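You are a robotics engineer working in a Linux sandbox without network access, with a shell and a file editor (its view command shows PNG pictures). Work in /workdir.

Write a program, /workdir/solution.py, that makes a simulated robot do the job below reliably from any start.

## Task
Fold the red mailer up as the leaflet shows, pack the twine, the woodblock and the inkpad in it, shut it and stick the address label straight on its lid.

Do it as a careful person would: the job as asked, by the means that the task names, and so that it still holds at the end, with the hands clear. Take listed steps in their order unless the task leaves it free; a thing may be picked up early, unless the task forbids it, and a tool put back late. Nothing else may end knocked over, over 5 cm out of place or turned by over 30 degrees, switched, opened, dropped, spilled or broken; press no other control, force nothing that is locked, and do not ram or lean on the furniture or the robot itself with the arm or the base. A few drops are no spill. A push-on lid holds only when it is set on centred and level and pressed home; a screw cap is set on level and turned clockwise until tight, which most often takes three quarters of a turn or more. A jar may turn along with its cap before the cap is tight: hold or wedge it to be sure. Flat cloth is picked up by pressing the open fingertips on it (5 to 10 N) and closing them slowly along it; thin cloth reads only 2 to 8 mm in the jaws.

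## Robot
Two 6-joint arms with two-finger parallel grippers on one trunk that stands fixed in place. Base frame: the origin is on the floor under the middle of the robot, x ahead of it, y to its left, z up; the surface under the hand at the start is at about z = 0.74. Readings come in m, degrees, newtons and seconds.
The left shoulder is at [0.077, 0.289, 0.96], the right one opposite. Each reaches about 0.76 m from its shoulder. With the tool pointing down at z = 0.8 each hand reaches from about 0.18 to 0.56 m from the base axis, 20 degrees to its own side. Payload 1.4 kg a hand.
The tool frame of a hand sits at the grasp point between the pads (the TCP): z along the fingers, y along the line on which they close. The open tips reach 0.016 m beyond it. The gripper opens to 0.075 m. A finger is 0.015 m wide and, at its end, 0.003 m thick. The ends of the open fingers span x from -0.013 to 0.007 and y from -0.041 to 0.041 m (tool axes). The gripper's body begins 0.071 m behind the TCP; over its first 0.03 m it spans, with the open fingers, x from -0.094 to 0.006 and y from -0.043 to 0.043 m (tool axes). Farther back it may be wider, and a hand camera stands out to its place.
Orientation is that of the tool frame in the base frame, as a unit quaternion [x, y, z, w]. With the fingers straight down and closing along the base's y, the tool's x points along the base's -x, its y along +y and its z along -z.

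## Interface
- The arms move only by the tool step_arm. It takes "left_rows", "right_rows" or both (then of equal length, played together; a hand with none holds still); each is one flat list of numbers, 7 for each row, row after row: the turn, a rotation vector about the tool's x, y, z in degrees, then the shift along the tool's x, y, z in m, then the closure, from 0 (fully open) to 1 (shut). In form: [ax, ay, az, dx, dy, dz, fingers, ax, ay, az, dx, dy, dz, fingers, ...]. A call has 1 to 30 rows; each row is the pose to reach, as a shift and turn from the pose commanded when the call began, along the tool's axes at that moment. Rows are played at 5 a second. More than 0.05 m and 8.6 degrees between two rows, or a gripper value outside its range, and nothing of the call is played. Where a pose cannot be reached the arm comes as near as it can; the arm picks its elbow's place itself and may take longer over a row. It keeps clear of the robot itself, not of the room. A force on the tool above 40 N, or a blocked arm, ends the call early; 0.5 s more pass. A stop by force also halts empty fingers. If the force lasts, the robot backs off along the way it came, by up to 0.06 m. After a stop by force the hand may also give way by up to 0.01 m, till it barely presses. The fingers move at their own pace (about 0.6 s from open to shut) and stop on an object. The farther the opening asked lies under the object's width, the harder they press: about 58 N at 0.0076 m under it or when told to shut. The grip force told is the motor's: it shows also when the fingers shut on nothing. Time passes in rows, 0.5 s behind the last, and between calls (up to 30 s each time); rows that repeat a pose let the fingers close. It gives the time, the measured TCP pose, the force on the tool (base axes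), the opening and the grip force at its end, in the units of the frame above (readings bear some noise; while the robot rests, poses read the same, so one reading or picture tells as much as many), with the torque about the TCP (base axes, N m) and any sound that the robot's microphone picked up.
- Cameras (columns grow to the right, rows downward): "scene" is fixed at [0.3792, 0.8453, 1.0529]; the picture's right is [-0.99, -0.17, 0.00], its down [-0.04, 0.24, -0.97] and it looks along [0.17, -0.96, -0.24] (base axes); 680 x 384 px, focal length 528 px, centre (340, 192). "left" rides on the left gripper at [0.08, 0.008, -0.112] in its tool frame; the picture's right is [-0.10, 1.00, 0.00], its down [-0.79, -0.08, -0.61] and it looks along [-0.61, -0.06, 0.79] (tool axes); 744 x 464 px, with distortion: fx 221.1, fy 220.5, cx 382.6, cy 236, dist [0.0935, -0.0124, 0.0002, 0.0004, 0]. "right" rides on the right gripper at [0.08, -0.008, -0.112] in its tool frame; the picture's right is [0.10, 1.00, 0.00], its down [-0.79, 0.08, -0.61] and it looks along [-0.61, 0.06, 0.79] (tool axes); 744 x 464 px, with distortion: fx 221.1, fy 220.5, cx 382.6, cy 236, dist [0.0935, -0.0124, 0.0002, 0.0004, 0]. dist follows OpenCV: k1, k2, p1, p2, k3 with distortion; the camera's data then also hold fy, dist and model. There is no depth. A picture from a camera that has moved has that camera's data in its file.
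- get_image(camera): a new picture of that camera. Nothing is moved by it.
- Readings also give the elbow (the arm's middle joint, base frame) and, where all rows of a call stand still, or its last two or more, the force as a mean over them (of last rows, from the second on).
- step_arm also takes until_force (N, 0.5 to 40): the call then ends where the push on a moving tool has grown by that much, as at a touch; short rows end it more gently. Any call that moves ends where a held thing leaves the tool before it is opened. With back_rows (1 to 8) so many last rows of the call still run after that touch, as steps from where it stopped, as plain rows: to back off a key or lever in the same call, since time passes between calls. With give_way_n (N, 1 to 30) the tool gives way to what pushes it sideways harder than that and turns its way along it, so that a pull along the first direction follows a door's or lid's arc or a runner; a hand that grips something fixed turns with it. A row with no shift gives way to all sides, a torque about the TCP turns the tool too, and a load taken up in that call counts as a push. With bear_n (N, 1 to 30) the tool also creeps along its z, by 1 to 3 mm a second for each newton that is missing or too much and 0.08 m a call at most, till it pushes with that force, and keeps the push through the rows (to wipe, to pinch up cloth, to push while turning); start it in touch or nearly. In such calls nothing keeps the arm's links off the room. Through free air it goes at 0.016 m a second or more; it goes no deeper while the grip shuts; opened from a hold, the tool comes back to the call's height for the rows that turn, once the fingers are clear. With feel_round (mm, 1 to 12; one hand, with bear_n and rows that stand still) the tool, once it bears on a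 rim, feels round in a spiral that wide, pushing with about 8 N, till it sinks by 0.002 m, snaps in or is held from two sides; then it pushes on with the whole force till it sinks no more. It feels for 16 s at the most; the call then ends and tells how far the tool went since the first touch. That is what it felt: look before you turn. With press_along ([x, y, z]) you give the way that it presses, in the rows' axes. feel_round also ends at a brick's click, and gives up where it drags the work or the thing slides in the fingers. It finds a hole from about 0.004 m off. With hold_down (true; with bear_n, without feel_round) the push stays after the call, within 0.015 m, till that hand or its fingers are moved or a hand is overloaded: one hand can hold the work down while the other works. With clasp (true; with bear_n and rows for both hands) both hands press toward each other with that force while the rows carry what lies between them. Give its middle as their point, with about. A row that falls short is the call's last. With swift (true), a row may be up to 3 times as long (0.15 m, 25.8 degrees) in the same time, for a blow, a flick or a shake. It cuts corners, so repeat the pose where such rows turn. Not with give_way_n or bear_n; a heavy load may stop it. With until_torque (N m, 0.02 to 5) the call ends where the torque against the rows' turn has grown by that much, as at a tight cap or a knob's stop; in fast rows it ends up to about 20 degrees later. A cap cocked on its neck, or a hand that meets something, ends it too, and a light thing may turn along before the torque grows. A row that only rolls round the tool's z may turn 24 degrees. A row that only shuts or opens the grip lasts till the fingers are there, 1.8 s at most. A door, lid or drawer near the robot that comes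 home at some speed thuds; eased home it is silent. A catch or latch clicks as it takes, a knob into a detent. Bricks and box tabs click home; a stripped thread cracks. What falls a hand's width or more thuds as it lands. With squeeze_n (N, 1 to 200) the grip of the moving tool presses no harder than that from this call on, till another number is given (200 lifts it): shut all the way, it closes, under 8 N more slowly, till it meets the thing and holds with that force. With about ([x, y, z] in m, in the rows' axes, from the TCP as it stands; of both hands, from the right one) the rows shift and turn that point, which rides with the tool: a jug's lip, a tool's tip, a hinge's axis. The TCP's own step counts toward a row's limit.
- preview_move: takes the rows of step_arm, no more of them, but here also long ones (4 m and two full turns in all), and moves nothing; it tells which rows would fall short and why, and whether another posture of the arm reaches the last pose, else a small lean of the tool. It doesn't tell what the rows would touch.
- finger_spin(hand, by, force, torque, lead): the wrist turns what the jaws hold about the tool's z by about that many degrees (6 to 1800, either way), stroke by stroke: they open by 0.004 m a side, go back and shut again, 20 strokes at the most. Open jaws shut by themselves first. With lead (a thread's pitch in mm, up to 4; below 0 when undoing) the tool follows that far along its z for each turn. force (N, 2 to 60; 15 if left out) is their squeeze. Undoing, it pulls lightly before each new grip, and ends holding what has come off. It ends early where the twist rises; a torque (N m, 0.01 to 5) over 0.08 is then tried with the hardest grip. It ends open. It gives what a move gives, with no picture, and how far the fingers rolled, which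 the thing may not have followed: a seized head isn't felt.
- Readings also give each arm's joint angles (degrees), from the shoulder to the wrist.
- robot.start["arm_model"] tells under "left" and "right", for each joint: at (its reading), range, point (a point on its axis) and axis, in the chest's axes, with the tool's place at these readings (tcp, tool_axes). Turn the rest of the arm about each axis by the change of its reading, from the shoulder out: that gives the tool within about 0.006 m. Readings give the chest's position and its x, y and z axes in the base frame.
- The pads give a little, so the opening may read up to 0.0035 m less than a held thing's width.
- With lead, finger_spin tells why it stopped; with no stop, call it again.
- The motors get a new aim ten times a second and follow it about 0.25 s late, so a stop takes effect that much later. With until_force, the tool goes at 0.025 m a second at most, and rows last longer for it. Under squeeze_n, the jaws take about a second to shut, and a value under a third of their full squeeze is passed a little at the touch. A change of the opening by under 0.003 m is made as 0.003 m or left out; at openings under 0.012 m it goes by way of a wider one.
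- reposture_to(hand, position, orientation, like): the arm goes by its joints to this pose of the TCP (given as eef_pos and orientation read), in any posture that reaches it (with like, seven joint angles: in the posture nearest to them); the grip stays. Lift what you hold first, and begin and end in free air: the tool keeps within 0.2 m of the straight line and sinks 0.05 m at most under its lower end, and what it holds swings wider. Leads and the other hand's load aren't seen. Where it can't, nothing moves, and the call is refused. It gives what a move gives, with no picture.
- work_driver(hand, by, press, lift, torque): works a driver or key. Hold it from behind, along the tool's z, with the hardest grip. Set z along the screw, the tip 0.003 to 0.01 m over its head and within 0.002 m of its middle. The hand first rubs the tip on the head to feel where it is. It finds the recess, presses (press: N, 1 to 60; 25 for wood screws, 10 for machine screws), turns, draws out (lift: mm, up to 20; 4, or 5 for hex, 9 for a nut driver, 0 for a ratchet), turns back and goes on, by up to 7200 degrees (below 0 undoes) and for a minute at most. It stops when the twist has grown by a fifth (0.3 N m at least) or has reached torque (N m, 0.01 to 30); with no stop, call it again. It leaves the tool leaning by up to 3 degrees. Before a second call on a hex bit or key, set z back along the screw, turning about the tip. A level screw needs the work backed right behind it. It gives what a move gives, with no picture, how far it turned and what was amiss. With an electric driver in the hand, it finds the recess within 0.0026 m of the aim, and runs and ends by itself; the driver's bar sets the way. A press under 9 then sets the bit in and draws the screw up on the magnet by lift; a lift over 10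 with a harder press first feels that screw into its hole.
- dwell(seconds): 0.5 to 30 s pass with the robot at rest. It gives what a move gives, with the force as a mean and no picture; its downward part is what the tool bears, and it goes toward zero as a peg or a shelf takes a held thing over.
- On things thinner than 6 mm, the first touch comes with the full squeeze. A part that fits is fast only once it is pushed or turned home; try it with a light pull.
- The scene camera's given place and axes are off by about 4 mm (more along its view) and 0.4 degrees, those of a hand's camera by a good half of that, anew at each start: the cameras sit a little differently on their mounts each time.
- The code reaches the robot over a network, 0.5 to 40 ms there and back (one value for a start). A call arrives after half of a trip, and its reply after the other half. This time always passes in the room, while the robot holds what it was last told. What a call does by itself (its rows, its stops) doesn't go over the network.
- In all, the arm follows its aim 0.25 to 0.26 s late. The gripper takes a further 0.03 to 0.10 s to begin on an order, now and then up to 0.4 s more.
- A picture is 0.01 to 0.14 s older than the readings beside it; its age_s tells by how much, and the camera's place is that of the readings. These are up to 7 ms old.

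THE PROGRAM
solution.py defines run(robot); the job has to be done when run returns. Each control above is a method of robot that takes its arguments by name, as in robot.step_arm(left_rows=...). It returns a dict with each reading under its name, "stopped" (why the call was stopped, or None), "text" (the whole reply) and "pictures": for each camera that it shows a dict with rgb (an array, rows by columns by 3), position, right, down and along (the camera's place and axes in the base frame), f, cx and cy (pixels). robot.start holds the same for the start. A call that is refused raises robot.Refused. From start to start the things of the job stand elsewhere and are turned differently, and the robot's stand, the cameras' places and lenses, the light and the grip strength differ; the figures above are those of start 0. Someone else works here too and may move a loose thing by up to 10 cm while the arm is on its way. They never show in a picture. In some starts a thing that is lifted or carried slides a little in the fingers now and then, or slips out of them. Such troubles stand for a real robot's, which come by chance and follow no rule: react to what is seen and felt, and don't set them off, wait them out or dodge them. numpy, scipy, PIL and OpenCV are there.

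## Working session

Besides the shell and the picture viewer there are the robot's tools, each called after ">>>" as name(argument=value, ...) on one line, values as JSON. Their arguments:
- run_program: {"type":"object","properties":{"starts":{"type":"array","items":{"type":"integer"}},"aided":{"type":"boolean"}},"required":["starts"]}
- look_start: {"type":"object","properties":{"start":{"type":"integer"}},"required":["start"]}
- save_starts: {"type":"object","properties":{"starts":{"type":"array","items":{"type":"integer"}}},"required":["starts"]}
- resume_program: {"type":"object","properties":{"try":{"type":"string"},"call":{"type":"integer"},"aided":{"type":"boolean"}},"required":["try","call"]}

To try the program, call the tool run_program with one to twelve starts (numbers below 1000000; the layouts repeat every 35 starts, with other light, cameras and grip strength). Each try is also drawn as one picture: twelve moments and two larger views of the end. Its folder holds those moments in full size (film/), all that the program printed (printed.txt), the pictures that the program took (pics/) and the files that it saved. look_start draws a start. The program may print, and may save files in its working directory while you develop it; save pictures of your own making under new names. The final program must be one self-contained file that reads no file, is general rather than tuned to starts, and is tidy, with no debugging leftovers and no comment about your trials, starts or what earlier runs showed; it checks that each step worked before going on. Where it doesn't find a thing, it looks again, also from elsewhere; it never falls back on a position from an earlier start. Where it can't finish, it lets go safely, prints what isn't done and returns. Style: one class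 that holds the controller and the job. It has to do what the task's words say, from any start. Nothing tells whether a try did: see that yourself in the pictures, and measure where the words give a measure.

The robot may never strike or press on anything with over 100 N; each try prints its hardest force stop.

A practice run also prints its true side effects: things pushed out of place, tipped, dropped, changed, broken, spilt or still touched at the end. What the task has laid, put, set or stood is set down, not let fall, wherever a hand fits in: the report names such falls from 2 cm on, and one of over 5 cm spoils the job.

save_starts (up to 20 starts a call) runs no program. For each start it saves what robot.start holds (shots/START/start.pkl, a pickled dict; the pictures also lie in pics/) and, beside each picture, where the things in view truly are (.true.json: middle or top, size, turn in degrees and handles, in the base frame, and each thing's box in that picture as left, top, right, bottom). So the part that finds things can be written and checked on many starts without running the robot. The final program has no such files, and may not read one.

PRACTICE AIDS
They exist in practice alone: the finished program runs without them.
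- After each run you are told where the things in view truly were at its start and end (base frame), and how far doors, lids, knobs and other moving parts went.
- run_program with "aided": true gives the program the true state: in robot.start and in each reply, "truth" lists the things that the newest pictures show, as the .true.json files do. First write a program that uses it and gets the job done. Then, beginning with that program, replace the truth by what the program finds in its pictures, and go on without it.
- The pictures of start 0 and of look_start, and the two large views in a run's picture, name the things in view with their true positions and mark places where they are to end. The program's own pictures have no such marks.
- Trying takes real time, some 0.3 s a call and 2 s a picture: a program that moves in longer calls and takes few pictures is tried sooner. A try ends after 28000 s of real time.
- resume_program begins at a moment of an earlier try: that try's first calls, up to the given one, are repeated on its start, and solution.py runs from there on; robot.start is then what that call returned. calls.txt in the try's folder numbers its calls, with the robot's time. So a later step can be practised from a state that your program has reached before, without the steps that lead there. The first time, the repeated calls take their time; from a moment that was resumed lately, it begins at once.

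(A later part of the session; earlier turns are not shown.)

```bash
cd /workdir && awk '$2>372 && $2<392' runs/083_start62/calls.txt | cut -c1-400; grep -n -i "stop\|reach\|short" runs/083_start62/printed.txt | head; cat src/80_dev.py; cat src/05_plan.py; cat src/27_site.py
```

```text
249 372.8 s step_arm
250 372.8 s get_image
251 372.9 s get_image
252 375.1 s step_arm
253 376.2 s step_arm
254 377.8 s step_arm
255 379.9 s step_arm
256 383.2 s step_arm
257 384.4 s step_arm
258 386.0 s step_arm
259 387.1 s step_arm
260 389.2 s step_arm
261 391.4 s step_arm
import pickle, base64, time, traceback, sys, io, zlib
np.set_printoptions(precision=0, suppress=True, linewidth=220, formatter={'float':lambda v:'%.0f'%v})
TRUE_NAME={'front':'front wall','back':'back wall','lid':'lid','tuck':'tuck flap'}
for _s in ('left','right'):
    TRUE_NAME.update({f'{_s} {a}':f'{_s} {b}' for a,b in {'front ear':'front ear','back ear':'back ear','outer':'outer wall','top':'wall top','inner':'inner wall','wing':'lid wing'}.items()})
SHORT={n:(n if ' ' not in n else n[0].upper()+n.split(' ',1)[1].replace('front ear','fe').replace('back ear','be')) for n in TRUE_NAME}
def draw_model(view, frames, sc=1):
    im=np.ascontiguousarray(view['rgb'].clip(0,255).astype(np.uint8)[:,:,::-1])
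    if sc!=1: im=cv2.resize(im,None,fx=sc,fy=sc,interpolation=cv2.INTER_CUBIC)
    P=np.array([apply(frames[n],p) for n,p in zip(EDGE_PANEL,EDGE_POINT)])
    vis=first_hit(frames,view['pose'][:3,3],P)[1]>0.97
    for u in project(view,P[vis]):
        if np.isfinite(u).all() and abs(u).max()<3000: cv2.circle(im,tuple((((u+.5)*sc-.5)*16).astype(int)),12,(255,255,0),-1,cv2.LINE_AA,4)
    return im
def where(n=2): return '<'.join(f.name for f in traceback.extract_stack()[::-1] if f.name not in ('where','move','play','step_arm','call','look','recheck','<lambda>','fingers','go','legs','<dictcomp>'))[:22]
class Tap:
    def __init__(s,robot,j): s.r=robot; s.j=j; s.start=robot.start; s.Refused=robot.Refused
    def __getattr__(s,name):
        def call(**k):
            o=getattr(s.r,name)(**k); j=s.j
            if name!='get_image': j.T={}
            j.T.update({t['name']:t for t in o.get('truth',[])}); j.TT.update(j.T)
            if name!='get_image':
                extra=[l for l in o['text'].split('\n') if not l.startswith(('left_','right_','chest','time_s')) and 'joints allow' not in l and 'so far' not in l and 'mean' not in l]
                if extra: print('   !![%.0f]'%o['time_s'],' / '.join(extra).replace('the commanded pose is now the measured one','').replace('approached as far as the arm can','').replace('(the readings are from after the stop)','')[:200],where())
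            return o
        return call
class Dev(Job):
    warn=False; n=0; stage=0; lastb=None
    def true_angles(self): return {n:self.T['red mailer '+t]['now'] for n,t in TRUE_NAME.items() if 'red mailer '+t in self.T}
    def note(self,*a): print('[%.0f]'%self.now['time_s'],*a)
    def seen(self,name,like,place):
        t=self.TT.get('address label' if name=='label' else name)
        e='' if not t else 'err %s %.0f z%.0f tilt%s'%(1000*(place[:2]-t['centre'][:2]),wrap(place[2]-t['yaw'],{'twine':1,'inkpad':90,'woodblock':180}.get(name,360)),1000*t['centre'][2],t['tilt'])
        self.note(' seen',name,'%.2f'%like,1000*place[:2],e)
    def view(self,camera,picture=None):
        v=super().view(camera,picture); self.n+=1; v['n']=self.n
        VIEWS.append({k:a for k,a in v.items() if k not in('rgb','straight','robot')}|{'jpg':cv2.imencode('.jpg',v['rgb'][:,:,::-1].clip(0,255).astype(np.uint8),[1,95])[1],'t':self.now['time_s'],'T':dict(self.T)})
        return v
    def look(self,*c,scan=()):
        x0,c0=self.x.copy(),self.cov.copy()
        V=super().look(*c,scan=scan); m=self.T.get('red mailer'); A=self.true_angles(); e=self.angles()
        LOOKS.append(dict(n=[v['n'] for v in V],x0=x0,cov0=c0,x=self.x.copy(),scan=scan,T=dict(self.T),t=self.now['time_s'],where=where()))
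        d=m and (place_of(self.box())-[*m['centre'][:2],m['yaw']])*[1000,1000,1]
        bad=' '.join('%s %.0f/%.0f'%(SHORT[n],e[n],a) for n,a in A.items() if abs(e[n]-a)>8 and 'top' not in n and 'inner' not in n or n in [s[0] for s in scan])
        if bad or m and (max(abs(d[:2]))>7 or abs(wrap(d[2]))>2): self.note(' look#%d'%V[0]['n'],where(),'err',d,bad)
        return V
    def show_map(self,V):
        O=np.array([sample(v['rgb'],project(v,MAP)) for v in V]); M=self.map
        im=np.take_along_axis(O,((O[...,0]-O[...,2])/(O.sum(-1)+30)*O[...,0]+.05*O[...,0]).argmax(0)[None,...,None],0)[0].clip(0,255).astype(np.uint8)[:,:,::-1].copy()
        im[abs(M['edge'])<.003]=255,0,0; im[abs(M['low']-.005)<.003]=0,160,0; im[abs(M['tall']+.005)<.003]=255,0,255
        cv2.imwrite('map.jpg',im.transpose(1,0,2)[::-1,::-1])
    def say(self,tag,hands=()):
        ang=self.true_angles(); m=self.T.get('red mailer')
        new={n:a for n,a in ang.items() if abs(a-SHOWN.get(n,0))>1.4}; SHOWN.update(new)
        hs=''.join(' |%s %s F%s g%.1f/%.0f'%(h[0],1000*(inv(self.box())@self.tip(h))[:3,3],np.array(self.now[h+'_contact_force'])@self.box()[:3,:3],1000*self.now[h+'_finger_gap'],self.now[h+'_grip_force']) for h in hands)
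        b=m and np.array([1000*m['centre'][0],1000*m['centre'][1],m['yaw'],m['tilt']]); nb=m and (self.lastb is None or abs(b-self.lastb).max()>2.5)
        if nb: self.lastb=b
        self.note(tag+':',' '.join('%s %.0f'%(SHORT[n],a) for n,a in new.items()),'|box %s'%b if nb else '',hs)
    def legs(self,h,st,sp):
        T=[x[0] if isinstance(x,tuple) else x for x in st]; T=[arm_angles(h,self.as_read(h,t)) for t in T if t is not None]
        if T and min(e[1] for e in T)<1: self.note('REACH',h,*min(T,key=lambda e:e[1]),where())
        return super().legs(h,st,sp)
    def save(self,tag):
        d={k:v for k,v in self.__dict__.items() if k not in('robot','now')}
        self.now=self.robot.dwell(seconds=0.5)
        pickle.dump((self.now['time_s'],d),open(f'ck_{tag}.pkl','wb'))
    def load(self):
        t=self.now['time_s']; tt,d=min(pickle.loads(zlib.decompress(base64.b64decode(SAVED))),key=lambda e:abs(e[0]-t))
        self.__dict__.update(d)
    def chain(self,stop=99):
        for i,(name,step) in enumerate(self.steps()):
            if self.stage<=i<stop:
                self.note('=====',i,name,'real %.0f'%(time.time()-T0)); step(); self.stage=i+1; self.save('%02d'%(i+1))
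        if stop==99: self.clear_hands(); self.note('DONE')
def run(robot):
    global T0
    j=Dev(robot); T0=time.time(); j.robot=Tap(robot,j); j.T={t['name']:t for t in robot.start.get('truth',[])}; j.TT=dict(j.T)
    if robot.start['time_s']>0.5: j.load()
    try: experiment(j)
    except Exception as e: j.note('EXC',repr(e),[f'{f.name}: {f.line[:60]}' for f in traceback.extract_tb(e.__traceback__)[1:] if f.name not in ('move','play','rows_to','chain','<dictcomp>')][-3:])
    for c in (*HANDS,'scene'): cv2.imwrite(f'end_{c}.jpg',draw_model(j.view(c),panel_frames(j.box(),j.angles())))
    SHOWN.clear(); j.say('END real %.0f'%(time.time()-T0))
    m=j.TT.get('red mailer')
    if m: print('  rel',*['%s %s %.0f t%d'%(n[:3],1000*apply(inv(placed([*m['centre'][:2],m['yaw']])),j.TT[n]['centre']),wrap(j.TT[n]['yaw']-m['yaw']),j.TT[n]['tilt']) for n in (*GOODS,'address label') if n in j.TT])
    pickle.dump((VIEWS,LOOKS),open('looks.pkl','wb'))
    sys.stdout=_out; open('log.txt','w').write(_log.getvalue())
SHOWN={};VIEWS=[];LOOKS=[]
_out=sys.stdout;_log=sys.stdout=io.StringIO()
# Poses from which the left hand's camera gauges its arm: shift from the middle of the work, heading, lean, tilt.
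GAUGING = [(0, 0.07, 0.12, -60, 15, 0), (0.05, 0.19, 0.1, -100, 15, -10), (-0.02, 0.16, 0.11, -80, 40, 10),
           (0.1, 0.05, 0.06, -40, 35, 0), (0.05, 0, 0.05, 0, 15, -20), (-0.07, 0.06, 0.045, -30, -8, 0),
           (0, 0.02, 0.045, -110, 20, 25), (-0.01, 0.12, 0.1, -10, 0, 15)]

# How the right hand sweeps an ear in: the ear's angle, the fingertips' place (mm), heading, lean and tilt.
EAR_STROKES = {
    "back": [(-55, (114, 106, 30), 104, 31, 54), (20, (123, 51, 29), 92, 31, 53), (50, (112, 34, 23), 87, 36, 53),
             (85, (92, 23, 22), 84, 39, 52), (115, (72, 25, 20), 84, 39, 52), (140, (58, 34, 19), 82, 41, 52),
             (162, (51, 46, 19), 79, 45, 52)],
    "front": [(-55, (113, -102, 32), 122, 37, 21), (20, (123, -45, 32), 122, 37, 21), (50, (112, -28, 32), 122, 37, 21),
              (85, (92, -20, 32), 122, 37, 21), (115, (73, -20, 32), 128, 35, 20), (140, (59, -24, 31), 136, 32, 17),
              (162, (51, -34, 31), 142, 30, 16)],
}

# How a wing and the tuck flap are folded: angle, the finger's distance from the crease (mm), and gap (mm) or force (N).
WING_STROKE = (0, 41, 0), (30, 41, 22), (60, 39, 48), (90, 35, 56), (115, 31, 46), (140, 28, 32)
TUCK_STROKE = (0, 43, 1), (15, 43, 4), (45, 43, 5), (75, 42, 6), (105, 39, 6), (125, 37, 7), (140, 36, 7)

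# The sites where the mailer is worked on: the best place, the hands' most awkward poses there (point in mm,
# heading, lean, tilt), the outline that lies on the table and the points that need the table under them.
SIDE_POSES = [((228, -25, 8), 90, 10, 45)] + [stroke[k][1:] for stroke in EAR_STROKES.values() for k in (0, 2, 6)]
FLAT = EDGE_POINT[EDGE_CUT][::4]
FLAPS = FLAT[np.abs(FLAT[:, 1]) < 0.058]
CORNERS = [(-88, -50), (88, -50), (-88, 56), (88, 56)]
SITES = {
    "walls": ((0.43, -0.03, 6),
              {RIGHT: [((30, -135, 8), 0, 0, 45), ((22, -135, 8), 0, 0, 45), ((30, -72, 4), 0, 12, -25)],
               LEFT: [((0, 288, 8), 0, 0, -48), ((0, 25, 197), 0, 16, -10), ((0, 228, 167), 0, 0, -40),
                      ((22, 15, 20), 0, 0, -36), ((-69, -59, 62), 0, 27, -2)]},
              FLAT, [(30, -125), (-35, 282), (0, 285), (-70, -56), (-70, 56)]),
    RIGHT: ((0.44, 0.0, -80), {RIGHT: SIDE_POSES, LEFT: [((-50, -56, 23), 0, 27, 0)]}, FLAPS, CORNERS),
    LEFT: ((0.44, -0.04, -100),
           {RIGHT: [((85, 0, 6), 90, 30, 0)],
            LEFT: [((-x, y, z), 180 - heading, lean, -tilt) for (x, y, z), heading, lean, tilt in SIDE_POSES]},
           FLAPS.clip(None, 0.09), CORNERS),
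    "lid": ((0.42, 0.0, -105), {RIGHT: [((132, 83, 168), 180, 60, 9), ((0, -25, 90), 180, 25, -40)],
                                LEFT: [((-120, 72, 130), 180, -60, -6), ((24, -55, 102), 90, 18, 0),
                                       ((18, -36, 88), 90, 36, 0), ((24, -28, 10), 90, 18, 0), ((-55, -15, 76), 180, -60, -72)]},
            FLAPS.clip(-0.09, 0.09), CORNERS),
}

# Spots on the flat blank (mm) that fingertips may bear on to slide it, and the point that it is turned about.
BLANK_SPOTS = [(s * x, y, 2) for s in (-1, 1) for x, y in
               ((185, 0), (117, 0), (108, -80), (108, 80), (98, 180), (50, -85), (45, 248), (45, 170), (50, 0), (50, 85))]
HUB = np.array([0.0, 0.055, 0.0])



    # ------------------------------------------------------------------ laying the blank ready

    def card_room(self, box, outline, shifts=np.zeros((1, 3))):
        """How far an outline of the mailer stays from fixed things, at a pose and shifted from it."""
        rim = apply(box, outline) + shifts[:, None]
        feeder = block_gap(np.concatenate([rim, 0 * rim[..., :1]], -1), *feeder_block(self.things["label"]))
        return np.minimum(feeder, map_value(self.map["low"], rim)).min(1)

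    def site_balls(self, place, poses):
        return np.array([arm_balls(hand, self.at(*station, placed(place)), 0.02)
                         for hand in HANDS for station in poses[hand]])

    def choose_site(self, usual, poses, outline, supports):
        """The place near the usual one that leaves the hands room for some poses and the mailer on the table."""
        best = -np.inf, None
        shifts = [np.array([x, y, yaw]) for x in np.arange(-0.12, 0.055, 0.01) for y in np.arange(-0.21, 0.22, 0.015)
                  for yaw in range(-35, 21, 5)]
        for cost, shift in sorted((np.sqrt(norm(shift * [0.2, 0.08, 0.0006]) * 0.01), tuple(shift)) for shift in shifts):
            if 0.025 - cost < best[0]:
                break
            place = np.add(usual, shift)
            box = placed(place)
            room = min(0.025, self.card_room(box, outline)[0],
                       map_value(self.map["edge"], apply(box, np.c_[supports, np.zeros(len(supports))] / 1000)).min())
            if room - cost > best[0]:
                room = min(room, *(gaps.min() for gaps in self.room_gaps(self.site_balls(place, poses)).values()))
            if room - cost > best[0]:
                room = min(room, *(0.002 * self.margin(hand, self.at(*station, box))
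                                   for hand in HANDS for station in poses[hand]))
            if room - cost > best[0]:
                best = room - cost, place
        self.note('site', best[1] * [1000, 1000, 1], '%.3f' % best[0])  # dev
        return best[1]

    def plan_slide(self, goal):
        """Poses of the flat blank, in small steps to a place, that keep it on the table and off other things."""
        start = place_of(self.box())
        first, last = (apply(placed(place), HUB) for place in (start, goal))
        shifts, short = ground_grid((0, 0), 0.12, 0.015, 0).reshape(-1, 3), wrap(goal[2] - start[2])
        goods = np.array([placed(self.things[name])[:3, 3] for name in GOODS])
        plans = []
        for turn in [short] + [short - 360 * np.sign(short)] * int(abs(short) > 140):
            count = int(max(abs(turn) / 10, norm(last - first) / 0.03)) + 1
            path, merits, shift = [], [], np.zeros(3)
            for i in range(1, count + 1):
                hub = first + (last - first) * i / count
                box = placed([*hub[:2], start[2] + turn * i / count], TABLE + CARD / 2) @ pose(-HUB)
                room = np.min([self.card_room(box, FLAT, shifts), map_value(self.map["edge"], hub + shifts) - 0.06,
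                               0.1 - np.abs(hub[0] + shifts[:, 0] - 0.42)], axis=0)
                merit = (room.clip(None, 0.025) + 0.15 * blank_gap(box, goods - shifts[:, None]).clip(-0.02, 0.045).sum(1)
                         - 0.03 * norm(shifts, axis=1) - 0.04 * norm(shifts - shift, axis=1)
                         - (norm(shifts, axis=1) > 0.04 * (count - i) + 1e-6))
                shift = shifts[merit.argmax()]
                path.append(pose(shift) @ box)
                merits.append(merit.max())
            plans.append((min(merits) + np.mean(merits) - 0.0001 * abs(turn), path))
        return max(plans, key=lambda plan: plan[0])[1]

    def slide(self, path, spots):
        """Bear on two spots of the mailer and slide it along as many of some poses as both hands can follow."""
        path = [self.box(), *path]

        def bearing(hand, point):
            out = (point - arm_base(hand))[:2]
            lean = np.interp(norm(out), (0.25, 0.34, 0.49, 0.6), (-3, 9, 11, 36))
            return pose(point, rot(np.cross([*unit(out), 0], UP), lean) @ hand_axes(-15 * SIDE[hand], 0, -8 * SIDE[hand]))

        tracks = {hand: [] for hand in HANDS}
        for hand in HANDS:
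            for spot in spots:
                track = []
                for box in path[:8]:
                    tip = bearing(hand, apply(box, np.divide(spot, 1000)))
                    balls, out = arm_balls(hand, tip, 0), (tip[:3, 3] - arm_base(hand))[:2]
                    digs_in = track and norm(out) > 0.515 and unit(out) @ unit((tip - track[-1][0])[:2, 3] + 1e-6) > 0.3
                    if (digs_in or map_value(self.map["edge"], tip[:3, 3]) < 0.025 or self.margin(hand, tip) < 10
                            or min(gaps.min() for gaps in self.room_gaps(balls).values()) < 0.015):
                        break
                    track.append((tip, balls))
                tracks[hand].append(track)
        best = 0, None
        for left in tracks[LEFT]:
            for right in tracks[RIGHT]:
                pairs = []
                for (a, own), (b, other) in zip(left, right):
                    if a[1, 3] - b[1, 3] < 0.08 or ball_gap(own, other).min() < 0.035:
                        break
                    pairs.append((a, b))
                if len(pairs) > 1:
                    a, b = (tip[:3, 3] for tip in pairs[0])
                    merit = (len(pairs) - 1) * min(norm(a - b), 0.26) - 0.1 * abs(a[0] + b[0] - 0.8)
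                    best = max(best, (merit + 1, pairs), key=lambda entry: entry[0])
        if best[1] is None:
            raise Trouble("the hands cannot both reach the mailer")
        strokes = {}
        for hand, tips in zip(HANDS, zip(*best[1])):
            if ball_gap(arm_balls(hand, tips[0], 0), arm_balls(OTHER[hand], self.tip(OTHER[hand]), 0)).min() < 0.04:
                self.park(OTHER[hand])
            self.go(hand, raised(tips[0], 0.015))
            strokes[hand] = [raised(tips[0], -0.002), self.pushing(hand, tips[0], -9 * UP), None]
            strokes[hand] += [self.pushing(hand, b, 5 * unit(b[:3, 3] - a[:3, 3] + 1e-6) - 9 * UP)
                              for a, b in zip(tips, tips[1:])]
        self.play(strokes, speed=0.08, in_step=True)
        self.say('slid', hands=HANDS)  # dev
        self.lift(*HANDS, height=0.06)
        self.box_moved(10, 4, place_of(path[len(best[1]) - 1]))
        self.look_anew()

    def look_anew(self):
        """Look with all cameras; a blank that is still flat is sought all over the table."""
        if not self.seated:
            share, place = find_blank([self.view(camera) for camera in (*HANDS, "scene")])
            self.box_moved(8, 4, place if share > 0.5 else None)
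        self.look(*HANDS, "scene")

    def lies_at(self, place, slack=1.0):
        miss = place_of(self.box()) - place
        return np.hypot(*miss[:2]) < 0.012 * slack and abs(wrap(miss[2])) < 4 * slack

    def lay_ready(self):
        """Choose where to fold, clear the goods out of the way and slide the blank there."""
        self.sites = {name: self.choose_site(*site) for name, site in SITES.items()}
        boxes = [placed(place) for place in self.sites.values()]
        boxes = [blend(a, b, t) for a, b in zip(boxes, boxes[1:-1]) for t in np.linspace(0, 1, 7)]
        flaps = [norm((np.abs(apply(inv(box), MAP)[..., :2]) - [0.212, 0.06]).clip(0), axis=-1) for box in boxes]
        balls = np.concatenate([self.site_balls(self.sites[name], site[1]) for name, site in SITES.items()]).reshape(-1, 4)
        low = [norm(MAP[..., :2] - (x, y), axis=-1) - r for x, y, z, r in balls if z - r < TABLE + 0.026]
        room = np.min([blank_gap(box, MAP) for box in self.plan_slide(self.sites["walls"])] + flaps + low, axis=0)
        for name in sorted(GOODS, key=lambda name: map_value(room, self.things[name])):
            if map_value(room, self.things[name]) < 0.036:
                self.set_aside(name, np.minimum(room, blank_gap(self.box(), MAP)))
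        self.park(LEFT)
        self.look_anew()
        for attempt in range(14):
            if self.lies_at(self.sites["walls"], max(1, attempt / 7)):
                return
            self.slide(self.plan_slide(self.sites["walls"]), BLANK_SPOTS)
        raise Trouble("the blank would not slide into place")
```

View /workdir/runs/083_start62/film/09_358s.png

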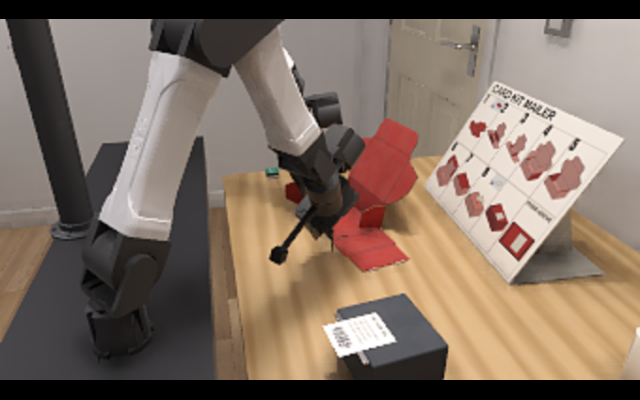

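```bash
cd /workdir && cat src/01_model.py | sed -n 60,157p; cat src/70_work.py src/90_main.py; cat build.py exp/sides.py exp/all.py
```

```text
    normals = outline_normals(outline)
    return (points[..., :2] @ normals.T - (outline * normals).sum(1)).max(-1)


def panel_gap(balls, name, frame):
    local = apply(inv(frame), balls[..., :3])
    return np.hypot(beyond_outline(PANELS[name][3], local).clip(0), local[..., 2]) - balls[..., 3] - CARD / 2


def blank_gap(box, points):
    """How far points lie outside the flat blank, seen from above."""
    local = apply(inv(box), points)
    return np.min([beyond_outline(panel[3], local) for panel in PANELS.values()], axis=0)


def edge_samples(spacing=0.005):
    """Points along the panels' edges: panel, place, outward normal, whether the edge is a cut one."""
    samples = []
    for name, (_, _, _, outline) in PANELS.items():
        for a, b, n in zip(outline, np.roll(outline, -1, 0), outline_normals(outline)):
            count = int(norm(b - a) / spacing)
            for t in (np.arange(count) + 0.5) / max(count, 1):
                p = a + t * (b - a)
                notch = name == "front" and abs(p[0]) < 0.013 and n[1] < -0.9
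                tab = abs(p[0]) > 0.2085 and 0.016 < abs(p[1]) < 0.044
                joined = any(beyond_outline(PANELS[o][3], p + 0.0008 * n) < 0 for o in PANELS if o != name)
                if not (notch or tab):
                    samples.append((name, [*p, 0], [*n, 0], not joined))
    slot = [((80, y), (1, 0)) for y in (22, 27, 32, 37)] + [((85.3, y), (-1, 0)) for y in (22, 27, 32, 37)]
    for p, n in slot + [((82.6, 18), (0, 1)), ((82.6, 41.5), (0, -1))]:
        samples += [("base", [a * p[0] / 1000, b * p[1] / 1000, 0], [a * n[0], b * n[1], 0], True)
                    for a in (-1, 1) for b in (-1, 1)]
    return [np.array(column) for column in zip(*samples)]


EDGE_PANEL, EDGE_POINT, EDGE_NORMAL, EDGE_CUT = edge_samples()
EDGE_INDEX = np.array([list(PANELS).index(name) for name in EDGE_PANEL])


def first_hit(frames, eye, points):
    """Along the rays from the eye through points: the nearest panel's index and its distance (1 at the point)."""
    nearest, index = np.full(points.shape[:-1], np.inf), np.full(points.shape[:-1], -1)
    for i, (name, T) in enumerate(frames.items()):
        start, way = apply(inv(T), eye), (points - eye) @ T[:3, :3]
        for face in (-CARD / 2, CARD / 2):
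            t = (face - start[2]) / np.where(np.abs(way[..., 2]) < 1e-9, 1e-9, way[..., 2])
            hit = (t > 0) & (t < nearest) & (beyond_outline(PANELS[name][3], start + t[..., None] * way) < 1e-4)
            nearest[hit], index[hit] = t[hit], i
    return index, nearest


def project(view, points):
    """Pixels of room points; NaN for points that the camera cannot see."""
    local = apply(inv(view["pose"]), points)
    flat = local[..., :2] / np.where(local[..., 2:] > 0.01, local[..., 2:], np.nan)
    r2 = (flat ** 2).sum(-1, keepdims=True)
    k1, k2, p1, p2, k3 = view["dist"]
    gain = np.where(r2 < 4.5, 1 + r2 * (k1 + r2 * (k2 + r2 * k3)), np.nan)
    skew = np.array([p2, p1])
    return (flat * (gain + 2 * (flat @ skew)[..., None]) + r2 * skew) * view["focal"] + view["centre"]


def rays(view, pixels):
    K = np.array([[view["focal"][0], 0, view["centre"][0]], [0, view["focal"][1], view["centre"][1]], [0, 0, 1]])
    pixels = np.asarray(pixels, float)
    flat = cv2.undistortPointsIter(pixels.reshape(-1, 1, 2), K, view["dist"], None, None, (3, 30, 1e-6))[:, 0]
    return (np.c_[flat, np.ones(len(flat))] @ view["pose"][:3, :3].T).reshape(*pixels.shape[:-1], 3)


def on_level(view, pixels, z):
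    """Where the rays through pixels meet the level plane at height z."""
    eye, way = view["pose"][:3, 3], rays(view, pixels)
    return eye + way * (z - eye[2]) / np.minimum(way[..., 2:], -1e-3)


def sample(image, pixels):
    """Image values at pixels given as a 2-D grid; 0 outside the picture."""
    pixels = np.nan_to_num(pixels, nan=-9).clip(-9, 9999).astype(np.float32)
    return cv2.remap(image, pixels[..., 0], pixels[..., 1], cv2.INTER_LINEAR)


def make_view(picture, balance):
    rgb = cv2.GaussianBlur(picture["rgb"] * np.float32(balance), (0, 0), 0.6)
    R = Rotation.from_matrix(np.c_[picture["right"], picture["down"], picture["along"]]).as_matrix()
    return {"rgb": rgb, "pose": pose(picture["position"], R), "centre": np.array([picture["cx"], picture["cy"]]) - 0.5,
            "focal": np.array([picture["f"], picture.get("fy", picture["f"])]),
            "dist": np.asarray(picture.get("dist", np.zeros(5)), float)}


def redness(rgb):
    """About 0.45 on the card and under 0.2 on wood, paper and the robot."""
    return (rgb[..., 0] - rgb[..., 1]) / (rgb[..., 0] + rgb[..., 1] + 12)


def is_card(rgb):
    return (redness(rgb) > 0.27) & (rgb[..., 2] > 0.66 * rgb[..., 1] - 4)



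    # ------------------------------------------------------------------ the job

    def steps(self):
        return [("find the things", self.survey),
                ("lay the blank ready", self.lay_ready),
                ("raise the front wall", self.raise_front),
                ("raise the back wall", self.raise_back),
                ("square both walls", self.square_walls),
                ("fold the right side", self.fold_right),
                ("fold the left side", self.fold_left),
                *[(f"pack the {name}", lambda name=name: self.pack(name)) for name in GOODS],
                ("fold the wings", self.fold_wings),
                ("shut the lid", self.tuck_in),
                ("stick the label on", self.stick_label)]

    def clear_hands(self):
        for hand in HANDS:
            try:
                self.let_go(hand, max(self.now[f"{hand}_finger_gap"] + 0.01, 0.02), 0.03)
                self.park(hand)
            except (Trouble, self.robot.Refused) as trouble:
                print(f"The {hand} hand stays where it is: {trouble}.")

    def work(self):
        steps = self.steps()
        for index, (_, step) in enumerate(steps):
            try:
                step()
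            except (Trouble, self.robot.Refused) as trouble:
                print(f"Stopped, as {trouble}. Not done: {', '.join(name for name, _ in steps[index:])}.")
                break
        self.clear_hands()


def run(robot):
    Job(robot).work()
#!/usr/bin/env python3
"""build.py exp/x.py [checkpoint.pkl ...]  -> dev solution.py ;  build.py final -> final solution.py"""
import sys,glob,pickle,base64,os,zlib
final=sys.argv[1]=='final'
fs=[f for f in sorted(glob.glob('/workdir/src/*.py')) if not os.path.basename(f).startswith('8' if final else '9')]
s=''.join(open(f).read() for f in fs)
if final: s=''.join(l for l in s.splitlines(True) if not l.rstrip().endswith('# dev'))
else:
    cks=[pickle.load(open(f,'rb')) for f in sys.argv[2:]]
    s+='\nSAVED=%r\n'%base64.b64encode(zlib.compress(pickle.dumps(cks)))+open(sys.argv[1]).read()
    for f,(t,_) in zip(sys.argv[2:],cks):
        L=[l.split() for l in open(os.path.dirname(f)+'/calls.txt')]
        print('resume',os.path.dirname(f),[l[0] for l in L if len(l)>3 and l[3]=='dwell' and abs(float(l[1])-t)<.16])
compile(s,'s','exec'); open('/workdir/solution.py','w').write(s)
def experiment(j):
    j.seated=bool(j.seated); j.chain(7)
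def experiment(j):
    j.seated=bool(j.seated); j.chain()
```

```bash
cd /workdir && cat src/50_shut.py
```

```text
    # ------------------------------------------------------------------ shutting

    def on_lid(self, lid, x=56, y=0):
        """Fingertips that come from the side to a point on the lid."""
        return self.at([x, y, 71], *((180, 60) if self.mirror > 0 else (0, -60)), 0, lid)

    def at_wing(self, angle, radius, gap, lid, off=4):
        """Fingertips with a gap (mm), of which the front one is behind a wing that is folded by an angle."""
        c, s = cos_sin(angle)
        return self.on_lid(lid, 77 + radius * c + off * s, -radius * s + off * c + gap / 2)

    def at_tuck(self, angle, radius, lid, off=3):
        """Fingertips behind the tuck flap that is folded by an angle. They roll along with it."""
        c, s = cos_sin(angle)
        point = self.at([0, -radius * s + off * c, 110 + radius * c + off * s], frame=lid)[:3, 3]
        return pose(point, self.at([0, 0, 0], 180, 25, np.interp(angle, (0, 114), (15, -40)))[:3, :3])

    def push_flap(self, hand, pushes):
        """Push on a flap (fingertip pose, gap, force) while the other hand holds the lid against it."""
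        holder = OTHER[hand]
        calm = self.aim(holder)
        self.play({hand: [(self.pushing(hand, tip, force), gap) for tip, gap, force in pushes],
                   holder: [self.pushing(holder, calm, -0.8 * force, tip[:3, 3]) for tip, _, force in pushes]},
                  speed=0.07, in_step=True)
        return calm

    def fold_wing(self, hand):
        """Fold a wing flat onto the lid and pinch it there, so that it later springs back to just past square."""
        self.mirror, name = -SIDE[hand], f"{hand} wing"
        for force in (3.5, 5, 6):
            self.go(hand, self.at_wing(0, 41, 0, self.lid(), 22))
            self.recheck((name, -10, 120))
            lid = self.lid()
            calm = self.push_flap(hand, [(self.at_wing(angle, radius, gap, lid), gap / 1000,
                                          -force * lid[:3, :2] @ (cos_sin(90 - angle) * [self.mirror, 1]))
                                         for angle, radius, gap in WING_STROKE])
            self.say('folded', hands=HANDS)  # dev
            self.play({hand: [(self.on_lid(lid), 0.012), None], OTHER[hand]: [calm]}, speed=0.05)
            self.fingers(hand, 0)
            self.say('pinch', hands=[hand])  # dev
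            if 0.003 < self.now[f"{hand}_finger_gap"] < 0.007:
                self.expect(name, 172, 2)
                return
            self.let_go(hand, 0.03, 0.09)
        raise Trouble(f"the {name} would not fold")

    def fold_wings(self):
        """Fold both wings and, holding the lid by the left one, lower it until the box takes the right one in."""
        self.mirror = 1
        self.park(LEFT)
        turn = self.on_lid(self.lid(-9))[:3, :3]
        self.grip_card(RIGHT, lambda: pose(self.on_lid(self.lid())[:3, 3], turn), 0.055, 0.085)
        self.things = {"label": self.things["label"]}
        self.shift(RIGHT, "lid", self.on_lid(self.lid(6)))
        self.move(RIGHT, self.pushing(RIGHT, self.on_lid(self.lid(8)), -4 * UP), None)
        self.expect("lid", 6, 3)
        self.fold_wing(LEFT)
        grip = self.on_lid(pose())
        self.let_go(RIGHT, 0.04, 0.09)
        self.move(LEFT, self.pushing(LEFT, self.lid() @ grip, -4 * UP))
        for seconds in (6, 15):
            self.fold_wing(RIGHT)
            self.wait(seconds)
            self.let_go(RIGHT, 0.014, 0.07)
            self.expect("right wing", 100, 5)
            self.recheck(("right wing", 40, 125))
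            if self.angles()["right wing"] > 88:
                break
        self.move(LEFT, *[self.pushing(LEFT, self.lid(angle) @ grip, -4 * UP) for angle in (20, 32, 44, 55)], speed=0.06)
        self.say('lowered', hands=[LEFT])  # dev
        self.expect("lid", 53, 4)
        self.go(RIGHT, self.at_tuck(0, 44, self.lid(), 22))
        self.recheck(mm=4)

    def tuck_in(self):
        """Fold the tuck flap, lead it in behind the front wall and press the lid down."""
        lid = self.lid()
        grip = inv(lid) @ self.tip(LEFT)
        self.note('grip', 1000 * grip[:3, 3], turn_of(inv(pose(R=hand_axes(180, -60))) @ grip))  # dev

        def held():
            return self.tip(LEFT) @ inv(grip)

        calm = self.push_flap(RIGHT, [(self.at_tuck(angle, radius, lid), 0, -force * lid[:3, 1:3] @ cos_sin(angle))
                                      for angle, radius, force in TUCK_STROKE])
        self.wait(2)
        self.say('over', hands=HANDS)  # dev
        self.play({LEFT: [calm], RIGHT: [self.at_tuck(124, 32, lid)]}, speed=0.06)
        self.move(RIGHT, self.ahead(RIGHT, self.at_tuck(124, 32, held())))
        self.say('tuck', hands=HANDS)  # dev
        for angle in (9, 6, 5):
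            lower = held() @ pose(R=rot("x", angle))
            self.play({LEFT: [lower @ inv(held()) @ self.aim(LEFT)],
                       RIGHT: [self.ahead(RIGHT, self.at_tuck(104 + 2 * angle, 31, lower))]}, speed=0.04)
            self.say('lower', hands=HANDS)  # dev
        self.move(RIGHT, *[pose(self.way([0, -0.025, z])) @ self.tip(RIGHT) for z in (0.015, 0.05)])
        self.say('off')  # dev
        self.expect("lid", 72, 3)
        self.expect("tuck", 100, 4)
        for _ in range(3):
            self.go(RIGHT, self.at([105, -25, 110], 90, 20, 20))
            self.recheck(mm=6)
            if apply(inv(self.box()), self.tip(LEFT)[:3, 3])[0] < -0.092:
                break
            self.move(RIGHT, self.at([88, -10, 72], 90, 20, 20))
            self.press(RIGHT, self.at([85, -10, 60], 90, 20, 20))
            self.say('wall', hands=HANDS)  # dev
            self.move(LEFT, (self.tip(LEFT), 0.012), None, self.tip(LEFT) @ pose([0, 0, -0.06]), speed=0.06)
            self.say('out', hands=HANDS)  # dev
            self.move(RIGHT, self.tip(RIGHT) @ pose([0, 0, -0.03]))

        def on_top(angle, off=0):
            return pose(self.at([20, 2 + off, 92], frame=self.lid(angle))[:3, 3], above[:3, :3])

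        above = self.at([95, -20, 150], 90, 20, 20)
        for force in (4, 6, 8):
            self.move(RIGHT, above, on_top(55, 20))
            self.move(RIGHT, on_top(72), on_top(80), on_top(90), self.pushing(RIGHT, on_top(91), -force * UP), speed=0.05)
            self.wait(4)
            self.say('pressed', hands=[RIGHT])  # dev
            self.move(RIGHT, on_top(90, 60), speed=0.08)
            for crease, angle, spread in (("lid", 90, 3), ("tuck", 90, 1), ("left wing", 98, 1), ("front", 89, 1)):
                self.expect(crease, angle, spread)
            self.recheck(("lid", 45, 93))
            if self.angles()["lid"] > 82:
                return
            self.park(LEFT)
        raise Trouble("the lid would not stay shut")

    # ------------------------------------------------------------------ labelling

    def on_label(self, label, grip, y, z, gap=0.0):
        """Fingers that come in over the label's free end: y is how far the lower tip is past it (mm), z its height."""
        heading, lean, tilt = grip
        sign = 1 if heading == 0 else -1
        return self.at([0, y - 40, z], heading, lean, sign * tilt, label) @ pose([0, sign * gap / 2, 0])

    def label_spot(self):
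        return self.box() @ pose(LABEL_SPOT)

    def plan_label(self):
        """The grip for the label, how far the feeder must move to allow it, and the mailer's place for laying it on."""
        label, here = placed(self.things["label"], TABLE + FEEDER), place_of(self.box())
        places = np.array([here] + [(x, 0, yaw) for yaw in (-95, -80, -65, -50) for x in (0.44, 0.47)])
        shoves = np.array([0, 0.06] if map_value(self.map["low"], apply(label, [0, 0.105, 0])) > 0.08 else [0])
        cost = np.add.outer(0.008 * (shoves > 0), 0.006 * (places != here).any(1) + 0.00002 * np.abs(places - here)[:, 2])
        spots = [placed(place) @ pose(LABEL_SPOT) for place in places]
        pinning = [np.array([arm_balls(LEFT, pose(spot[:3, 3], hand_axes(heading, lean)), 0)[16:]
                             for heading in (-120, -90, -60) for lean in (15, 40)]) for spot in spots]

        def laying_room(grip, spot, left_arms):
            tip = self.on_label(spot, (*grip[:2], 42), 10, 8)
            balls = arm_balls(RIGHT, tip, 0)
            bulk = balls[norm(balls[:, :3] - tip[:3, 3], axis=1) > 0.06]
            return min(0.002 * self.margin(RIGHT, tip), block_gap(bulk, *TRUNK).min(), (bulk[:, 2] - bulk[:, 3]).min() - TABLE,
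                       block_gap(bulk, spot @ pose(-LABEL_SPOT), (0.089, 0.058, 0.06)).min(),
                       0.006 + 0.4 * ball_gap(left_arms, balls).min(1).max())

        best = -np.inf, None
        for grip in product((0, 180), range(-60, 41, 10), (45, 38, 30)):
            taking = np.min([self.ease(RIGHT, [self.on_label(label, grip, y + 1000 * far, z) for far in shoves], 0.03,
                                       ("feeder", "arm")) for y, z in ((8, -3), (-12, 5), (12, 35))], axis=0)
            laying = [laying_room(grip, spot, arms) for spot, arms in zip(spots, pinning)]
            merit = np.minimum.outer(taking, laying).clip(None, 0.024) - cost - 0.0003 * (45 - grip[2]) - 0.00012 * abs(grip[1])
            if merit.max() > best[0]:
                i, k = np.unravel_index(merit.argmax(), merit.shape)
                best = merit.max(), (grip, shoves[i], places[k])
        self.note('label plan', (round(best[0], 3), *best[1][:2], best[1][2][2].round()))  # dev
        return best[1]

    def shove_feeder(self, far):
        """Push the feeder along the label's length, with the open fingers astride the label."""
        label, way = placed(self.things["label"], TABLE + FEEDER), np.sign(far)
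        along, touch = way * label[:3, 1], self.at([0, 38 - 66 * way, -16], 90, 8 * way, 0, label)
        before = pose(-0.012 * along) @ touch
        self.go(RIGHT, raised(before, 0.03), OPEN)
        self.settle(RIGHT, raised(before, 0.03))
        self.move(RIGHT, before, self.pushing(RIGHT, pose((abs(far) + 0.035) * along) @ touch, 12 * along), None, speed=0.04)
        self.note('shoved', 1000 * (inv(label) @ self.tip(RIGHT))[:3, 3], self.now['right_contact_force'])  # dev
        self.things["label"] = place_of(pose((self.tip(RIGHT) - touch)[:3, 3] @ along * along) @ label)
        self.move(RIGHT, *[pose(height * UP - 0.01 * along) @ self.tip(RIGHT) for height in (0, 0.05)], speed=0.08)

    def take_label(self, grip):
        """Pinch the label's free end and peel it off the feeder. Gives the fingertips' pose on the label.

        The label is too thin to show in the fingers' gap, but they press harder on it than on each other."""
        self.fingers(RIGHT, 0)
        self.wait(0.5)
        empty = 1.14 * self.now["right_grip_force"]
        for attempt, depth in enumerate((4, 4, 7, 7, 2, 2, 4, 4)):
            place = self.things["label"]
            self.go(RIGHT, self.on_label(placed(place, TABLE + FEEDER), grip, -16, 14), 0.03)
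            likeness, found = find_thing(self.view(RIGHT), "label", place, 0.012)
            self.seen("label", likeness, found)  # dev
            if likeness > 0.55 and abs(wrap(found[2] - place[2])) < 10:
                place = found
            elif attempt % 2 == 0:
                self.locate("label")
                continue
            label = placed(place, TABLE + FEEDER)
            before, under = (self.on_label(label, grip, y, -7, 0.03) for y in (-13, depth))
            self.move(RIGHT, before, speed=0.06)
            self.settle(RIGHT, before)
            self.move(RIGHT, under @ inv(before) @ self.aim(RIGHT), speed=0.05)
            self.settle(RIGHT, under)
            trim = self.aim(RIGHT) @ inv(under)
            self.move(RIGHT, *[(trim @ self.on_label(label, grip, depth + y, z, gap), gap)
                               for y, z, gap in ((4, 2, 0.03), (5, 5, 0.015), (7, 8, 0))], None, None, None, speed=0.04)
            self.say('pinched', hands=[RIGHT])  # dev
            pinched = inv(label) @ self.tip(RIGHT)
            self.note('pinch', 1000 * pinched[:3, 3], '%.0f' % empty)  # dev
            self.move(RIGHT, *[self.on_label(label, grip, y, z) for y, z in ((14, 15), (16, 35), (10, 60), (-5, 105))],
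                      speed=0.04)
            self.say('peeled', hands=[RIGHT])  # dev
            if self.now["right_grip_force"] > empty:
                return pinched
        raise Trouble("the label would not come off its feeder")

    def lay_label(self, grip, pinched):
        """Set the label's far end on the lid, let the rest roll down, and pin it there while the fingers leave it."""
        free = 0.058 + norm(pinched[1:3, 3] + [0.018, 0])

        def laying(back, up):
            return self.label_spot() @ pose([pinched[0, 3], 0.04 - back * free, up * free],
                                                      rot("x", 42 - grip[2]) @ pinched[:3, :3])

        self.move(RIGHT, *self.route(RIGHT, raised(laying(0.59, 1), 0.034), 0, load=(0.04, 0.05)))
        self.recheck()
        self.move(RIGHT, laying(0.59, 1), speed=0.1)
        self.settle(RIGHT, laying(0.59, 1))
        trim = self.aim(RIGHT) @ inv(self.tip(RIGHT))
        self.move(RIGHT, *[trim @ laying(*station) for station in ((0.62, 0.72), (0.76, 0.5), (0.88, 0.27), (0.94, 0.12))],
                  None, speed=0.04)
        self.say('laid', hands=[RIGHT])  # dev
        self.recheck()
        opened = self.aim(RIGHT) @ pose([0, 0.005 if grip[0] == 0 else -0.005, 0])
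        away = [pose(self.way(shift)) @ opened for shift in ((0, -0.05, 0), (0, -0.055, 0.04))]
        self.press(LEFT, self.dabs([(0, 0.016)], [opened, *away])[0], 7)
        self.say('pinned', hands=HANDS)  # dev
        self.move(RIGHT, (opened, 0.016), None, None, *away, speed=0.05)
        self.lift(LEFT)
        self.recheck()
        self.park(RIGHT)

    def dabs(self, points, shun=()):
        """Poses of the left fingertips on points of the label that leave most room, also to poses of the right hand."""
        points = apply(self.label_spot(), np.c_[points, np.zeros(len(points))])
        turns = np.array([hand_axes(heading, lean, tilt) for heading in range(-150, 31, 30)
                          for lean in (-15, 5, 25, 42) for tilt in (-30, -15, 0, 15, 30)])
        ease = np.min([self.ease(LEFT, [pose(point, R) for R in turns], 0, PANELS)
                       for point in (*points, points[0] + 0.025 * UP)], axis=0)
        balls = np.array([arm_balls(LEFT, pose(points[0], R), 0) for R in turns])
        balls[..., 3] += 0.2 * norm(balls[..., :3] - points[0], axis=-1).clip(None, 0.2) - 0.01
        for tip in shun:
            ease = np.minimum(ease, ball_gap(balls, arm_balls(RIGHT, tip, 0.016)).min(1))
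        self.note('dabs', '%.3f' % ease.max())  # dev
        return [pose(point, turns[np.argmax(ease.clip(None, 0.03) - 0.02 * turns[:, 2, 2])]) for point in points]

    def stick_label(self):
        self.mirror = 1
        self.park(LEFT)
        self.locate("label")
        home = placed(self.things["label"])
        for attempt in range(5):
            grip, shove, place = self.plan_label()
            if not shove or attempt == 4:
                break
            self.shove_feeder(shove)
            self.locate("label")
        shoved = attempt > 0
        for _ in range(4):
            if abs(wrap(place_of(self.box())[2] - place[2])) > 5:
                self.slide([blend(self.box(), placed(place, TABLE + CARD / 2), t) for t in np.linspace(0.2, 1, 5)],
                           [(x, y, 60) for x in (-85, 85) for y in (-35, 0, 35)])
        self.park(LEFT)
        self.lay_label(grip, self.take_label(grip))
        dabs = self.dabs([(x, y) for y in (0.03, 0.01, -0.01, -0.028) for x in (-0.015, 0.015)])
        self.go(LEFT, raised(dabs[0], 0.025))
        for dab in dabs:
            self.move(LEFT, raised(dab, 0.013), raised(dab, 0.004), self.pushing(LEFT, dab, -4 * UP), None,
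                      raised(dab, 0.013))
        self.say('dabbed')  # dev
        self.lift(LEFT)
        view = self.watch(LEFT, self.label_spot()[:3, 3], 0.1)
        self.recheck()
        likeness, place = find_thing(view, "stuck label", self.box()[:3, 3], 0.06, TABLE + 0.06, True)
        self.seen("label", likeness, place)  # dev
        for _ in range(3):
            astray = (inv(home) @ placed(self.things["label"]))[1, 3]
            if shoved and astray > 0.015:
                self.shove_feeder(-astray)
        if likeness < 0.6 or abs(wrap(place[2] - place_of(self.box())[2], 180)) > 8:
            raise Trouble("the label does not lie straight on the lid")
```

```bash
cd /workdir && cat src/02_state.py; cat tools/lk.py; cat tools/ed.py; cat tools/brief.sh
```

```text
# The estimate: errors of each arm, of the scene camera, the mailer's pose and its creases (degrees and mm).
# An arm has joint offsets, camera turn and shift, base turn and shift, shoulder length and joint sag.
ARM_SPREAD = np.array([1, 1, 1, 3, 3, 3] + [0.25] * 3 + [2.5] * 3 + [0.4, 0.6, 0.01] + [9, 4, 4] + [2] + [0.05, 0.1, 0.2])
ARM_USUAL = np.array([0] * 12 + [0, -0.8, 0] + [0] * 4 + [0.05, 0.05, 0.42])
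PART = {"left": slice(0, 22), "right": slice(22, 44), "scene": slice(44, 50), "box": slice(50, 56)}
CREASE_AT = {name: 56 + i for i, name in enumerate(CREASES)}
LINK_MASS = np.array([1.3, 0.9, 0.45, 0.4, 0.7])


def camera_mount(hand):
    s = SIDE[hand]
    axes = np.array([[-0.0975 * s, 0.9952, 0], [-0.787, -0.0771 * s, -0.6121], [-0.6092, -0.0597 * s, 0.7908]])
    return pose([0.0795, 0.0078 * s, -0.112], Rotation.from_matrix(axes.T).as_matrix())


def true_tool(hand, errors, q):
    """Where the tool really is when the motors read the angles q."""
    points, axes, T = arm_chain(hand, q)
    centres = np.r_[(points[1:5] + points[2:6]) / 2, [apply(T, [-HAND_OFF, 0, -0.09])]]
    q = q + errors[:6]
    for j in (1, 2, 3):
        lever = LINK_MASS[j - 1:] @ (centres[j - 1:] - points[j])
        q[j] += errors[18 + j] * 9.81 * (lever[0] * axes[j, 1] - lever[1] * axes[j, 0])
    shift = (errors[15:18] + errors[18] * unit(points[1] - points[0])) / 1000
    return pose(points[0] + shift, turned(errors[12:15])) @ pose(-points[0]) @ arm_chain(hand, q)[2]


class Trouble(Exception):
    """A step of the job could not be done."""


"""from tools.lk import * ; R=Run('051_start25'); R.show([44,60])"""
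import glob,sys,pickle,numpy as np,os
src=''.join(open(f).read() for f in sorted(glob.glob('/workdir/src/*.py')) if os.path.basename(f)[0]!='9')
exec(src,globals()); sys.stdout=_out
class _R: start=pickle.load(open('/workdir/shots/25/start.pkl','rb'))
class Run:
    loaded=()
    def __init__(s,name):
        s.dir=glob.glob('/workdir/runs/%s'%name)[0]; V,L=pickle.load(open(s.dir+'/looks.pkl','rb'))[:2]
        s.V={v['n']:v for v in V}; s.L={l['n'][0]:l for l in L}; s.j=Job(_R())
    def view(s,n,x=None):
        v=dict(s.V[n]); v['rgb']=cv2.imdecode(v['jpg'],1)[:,:,::-1].astype(np.float32)
        if x is not None: v['pose']=s.j.camera_pose(v,x)
        v['robot']=robot_mask(v['rgb']); v['slack']=np.full(6,.01) if v['camera']=='scene' else SLACK+.1*abs(v['lag'])
        v['straight']=straighten(v); return v
    def pics(s,n,x=None,sc=1):
        l=s.L[n]; x=l['x'] if x is None else x
        return [draw_model(s.view(k,x),panel_frames(s.j.box(x),s.j.angles(x)),sc) for k in l['n'][:2]]
    def show(s,ns,out='/tmp/o.jpg'):
        cv2.imwrite(out,np.vstack([np.hstack(s.pics(n)) for n in ns]))
    def redo(s,n):
        l=s.L[n]; j=s.j; j.x,j.cov=l['x0'].copy(),l['cov0'].copy(); V={s.V[k]['camera']:s.view(k,j.x) for k in l['n']}
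        j.view=lambda c:V[c]; j.look(*V,scan=l['scan']); return j
    def err(s,n,x):
        m=s.L[n]['T']['red mailer']; return (place_of(s.j.box(x))-[*m['centre'][:2],m['yaw']])*[1000,1000,1]
    def true(s,n): T=s.L[n]['T']; return {k:T['red mailer '+t]['now'] for k,t in TRUE_NAME.items() if 'red mailer '+t in T}
def at_time(name,t,cam):
    R=Run(name); n=min((k for k,v in R.V.items() if v['camera']==cam),key=lambda k:abs(R.V[k]['t']-t)); return R,n
def sheet(items,cols=3,size=(500,312)):
    ims=[]
    for name,t,cam in items:
        R,n=at_time(name,t,cam); im=cv2.resize(cv2.imdecode(R.V[n]['jpg'],1),size,interpolation=cv2.INTER_AREA)
        cv2.putText(im,'%s #%d t%.0f'%(name,n,R.V[n]['t']),(4,14),0,.5,(0,255,255),1); ims.append(im)
    ims+=[0*ims[0]]*(-len(ims)%cols)
    cv2.imwrite('/tmp/o.jpg',np.vstack([np.hstack(ims[i:i+cols]) for i in range(0,len(ims),cols)]))
def sub(p,*pairs):
    p='/workdir/src/'+p+'.py'; s=open(p).read()
    for a,b in pairs:
        assert a in s,(p,a); s=s.replace(a,b)
    open(p,'w').write(s)
def span(p,a,b,new):
    p='/workdir/src/'+p+'.py'; s=open(p).read(); i=s.index(a); k=s.index(b,i) if b else len(s)
    open(p,'w').write(s[:i]+new+s[k:])
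#!/bin/bash
cd /workdir; N=${1:-$(ls -d runs/* | sort | tail -1 | cut -c6-8)}
for R in runs/$N*; do echo "## $R strokes $(grep -c stroked $R/log.txt) presses $(grep -c holding $R/log.txt)"; grep -E "!!|lost|drag grip|go failed|shoved" $R/log.txt | grep -v "heard: click" | sed 's/  */ /g' | cut -c1-130; grep EXC $R/log.txt | cut -c1-330; tail -n 2 $R/log.txt | sed 's/  */ /g; s/[LR]\([fb]e\|outer\) \(89\|90\) //g'| tr -d '\n' | cut -c1-260; echo; done
```

```bash
cd /workdir && for r in runs/08[0-3]_start*; do echo "$r: $(grep -h 'tuck_in.* lid ' $r/log.txt | cut -c1-110 | tr '\n' ' ')"; done
```

```text
runs/080_start21: 
runs/081_start21: 
runs/082_start37: [681]  look#147 tuck_in<chain<experime err [-1 0 -0] lid 81/91 [681] EXC Trouble('the lid would not stay shut') ['experiment: j.seated=bool(j.seated); j.chain()', 'tuck_in:  
runs/082_start38: [690]  look#154 tuck_in<chain<experime err [1 -2 0] lid 91/91 Lfe 98/90 
runs/082_start39: [663]  look#140 tuck_in<chain<experime err [3 -4 0] lid 89/91 
runs/082_start41: 
runs/082_start42: [666]  look#137 tuck_in<chain<experime err [3 6 1] lid 89/91 
runs/082_start45: [709]  look#157 tuck_in<chain<experime err [2 6 1] lid 90/91 
runs/082_start46: [700]  look#143 tuck_in<chain<experime err [-4 2 0] lid 89/91 
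runs/082_start53: [660]  look#138 tuck_in<chain<experime err [-2 3 -0] lid 89/91 
runs/082_start55: [732]  look#169 tuck_in<chain<experime err [2 -1 -0] lid 89/90 
runs/082_start60: [718]  look#149 tuck_in<chain<experime err [2 -0 0] lid 89/91 
runs/083_start54: [688]  look#153 tuck_in<chain<experime err [-1 -2 -0] lid 81/91 [706]  look#155 tuck_in<chain<experime err [-2 -2 0] lid 80/91 [718]  look#157 tuck_in<chain<experime err [-2 -2 0] lid 80/91 [720] EXC Trouble('the lid would not stay shut') ['experiment: j.seated=bool(j.seated); j.chain()', 'tuck_in:  
runs/083_start62: 
runs/083_start63: [692]  look#143 tuck_in<chain<experime err [0 -1 -0] lid 86/91 
runs/083_start64: [672]  look#145 tuck_in<chain<experime err [4 -1 -1] lid 90/91 
runs/083_start65: [664]  look#147 tuck_in<chain<experime err [2 0 0] lid 90/91 
runs/083_start66: [704]  look#158 tuck_in<chain<experime err [3 3 -0] lid 89/91 Rfe 99/90 
runs/083_start67: [657]  look#143 tuck_in<chain<experime err [0 1 0] lid 90/91 
runs/083_start69: [680]  look#141 tuck_in<chain<experime err [-6 1 1] lid 89/91 
runs/083_start74: [660]  look#142 tuck_in<chain<experime err [-1 -2 0] lid 90/91 Rfe 99/90 
runs/083_start77: [631]  look#133 tuck_in<chain<experime err [2 6 0] lid 89/90 Rfe 99/90 
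```

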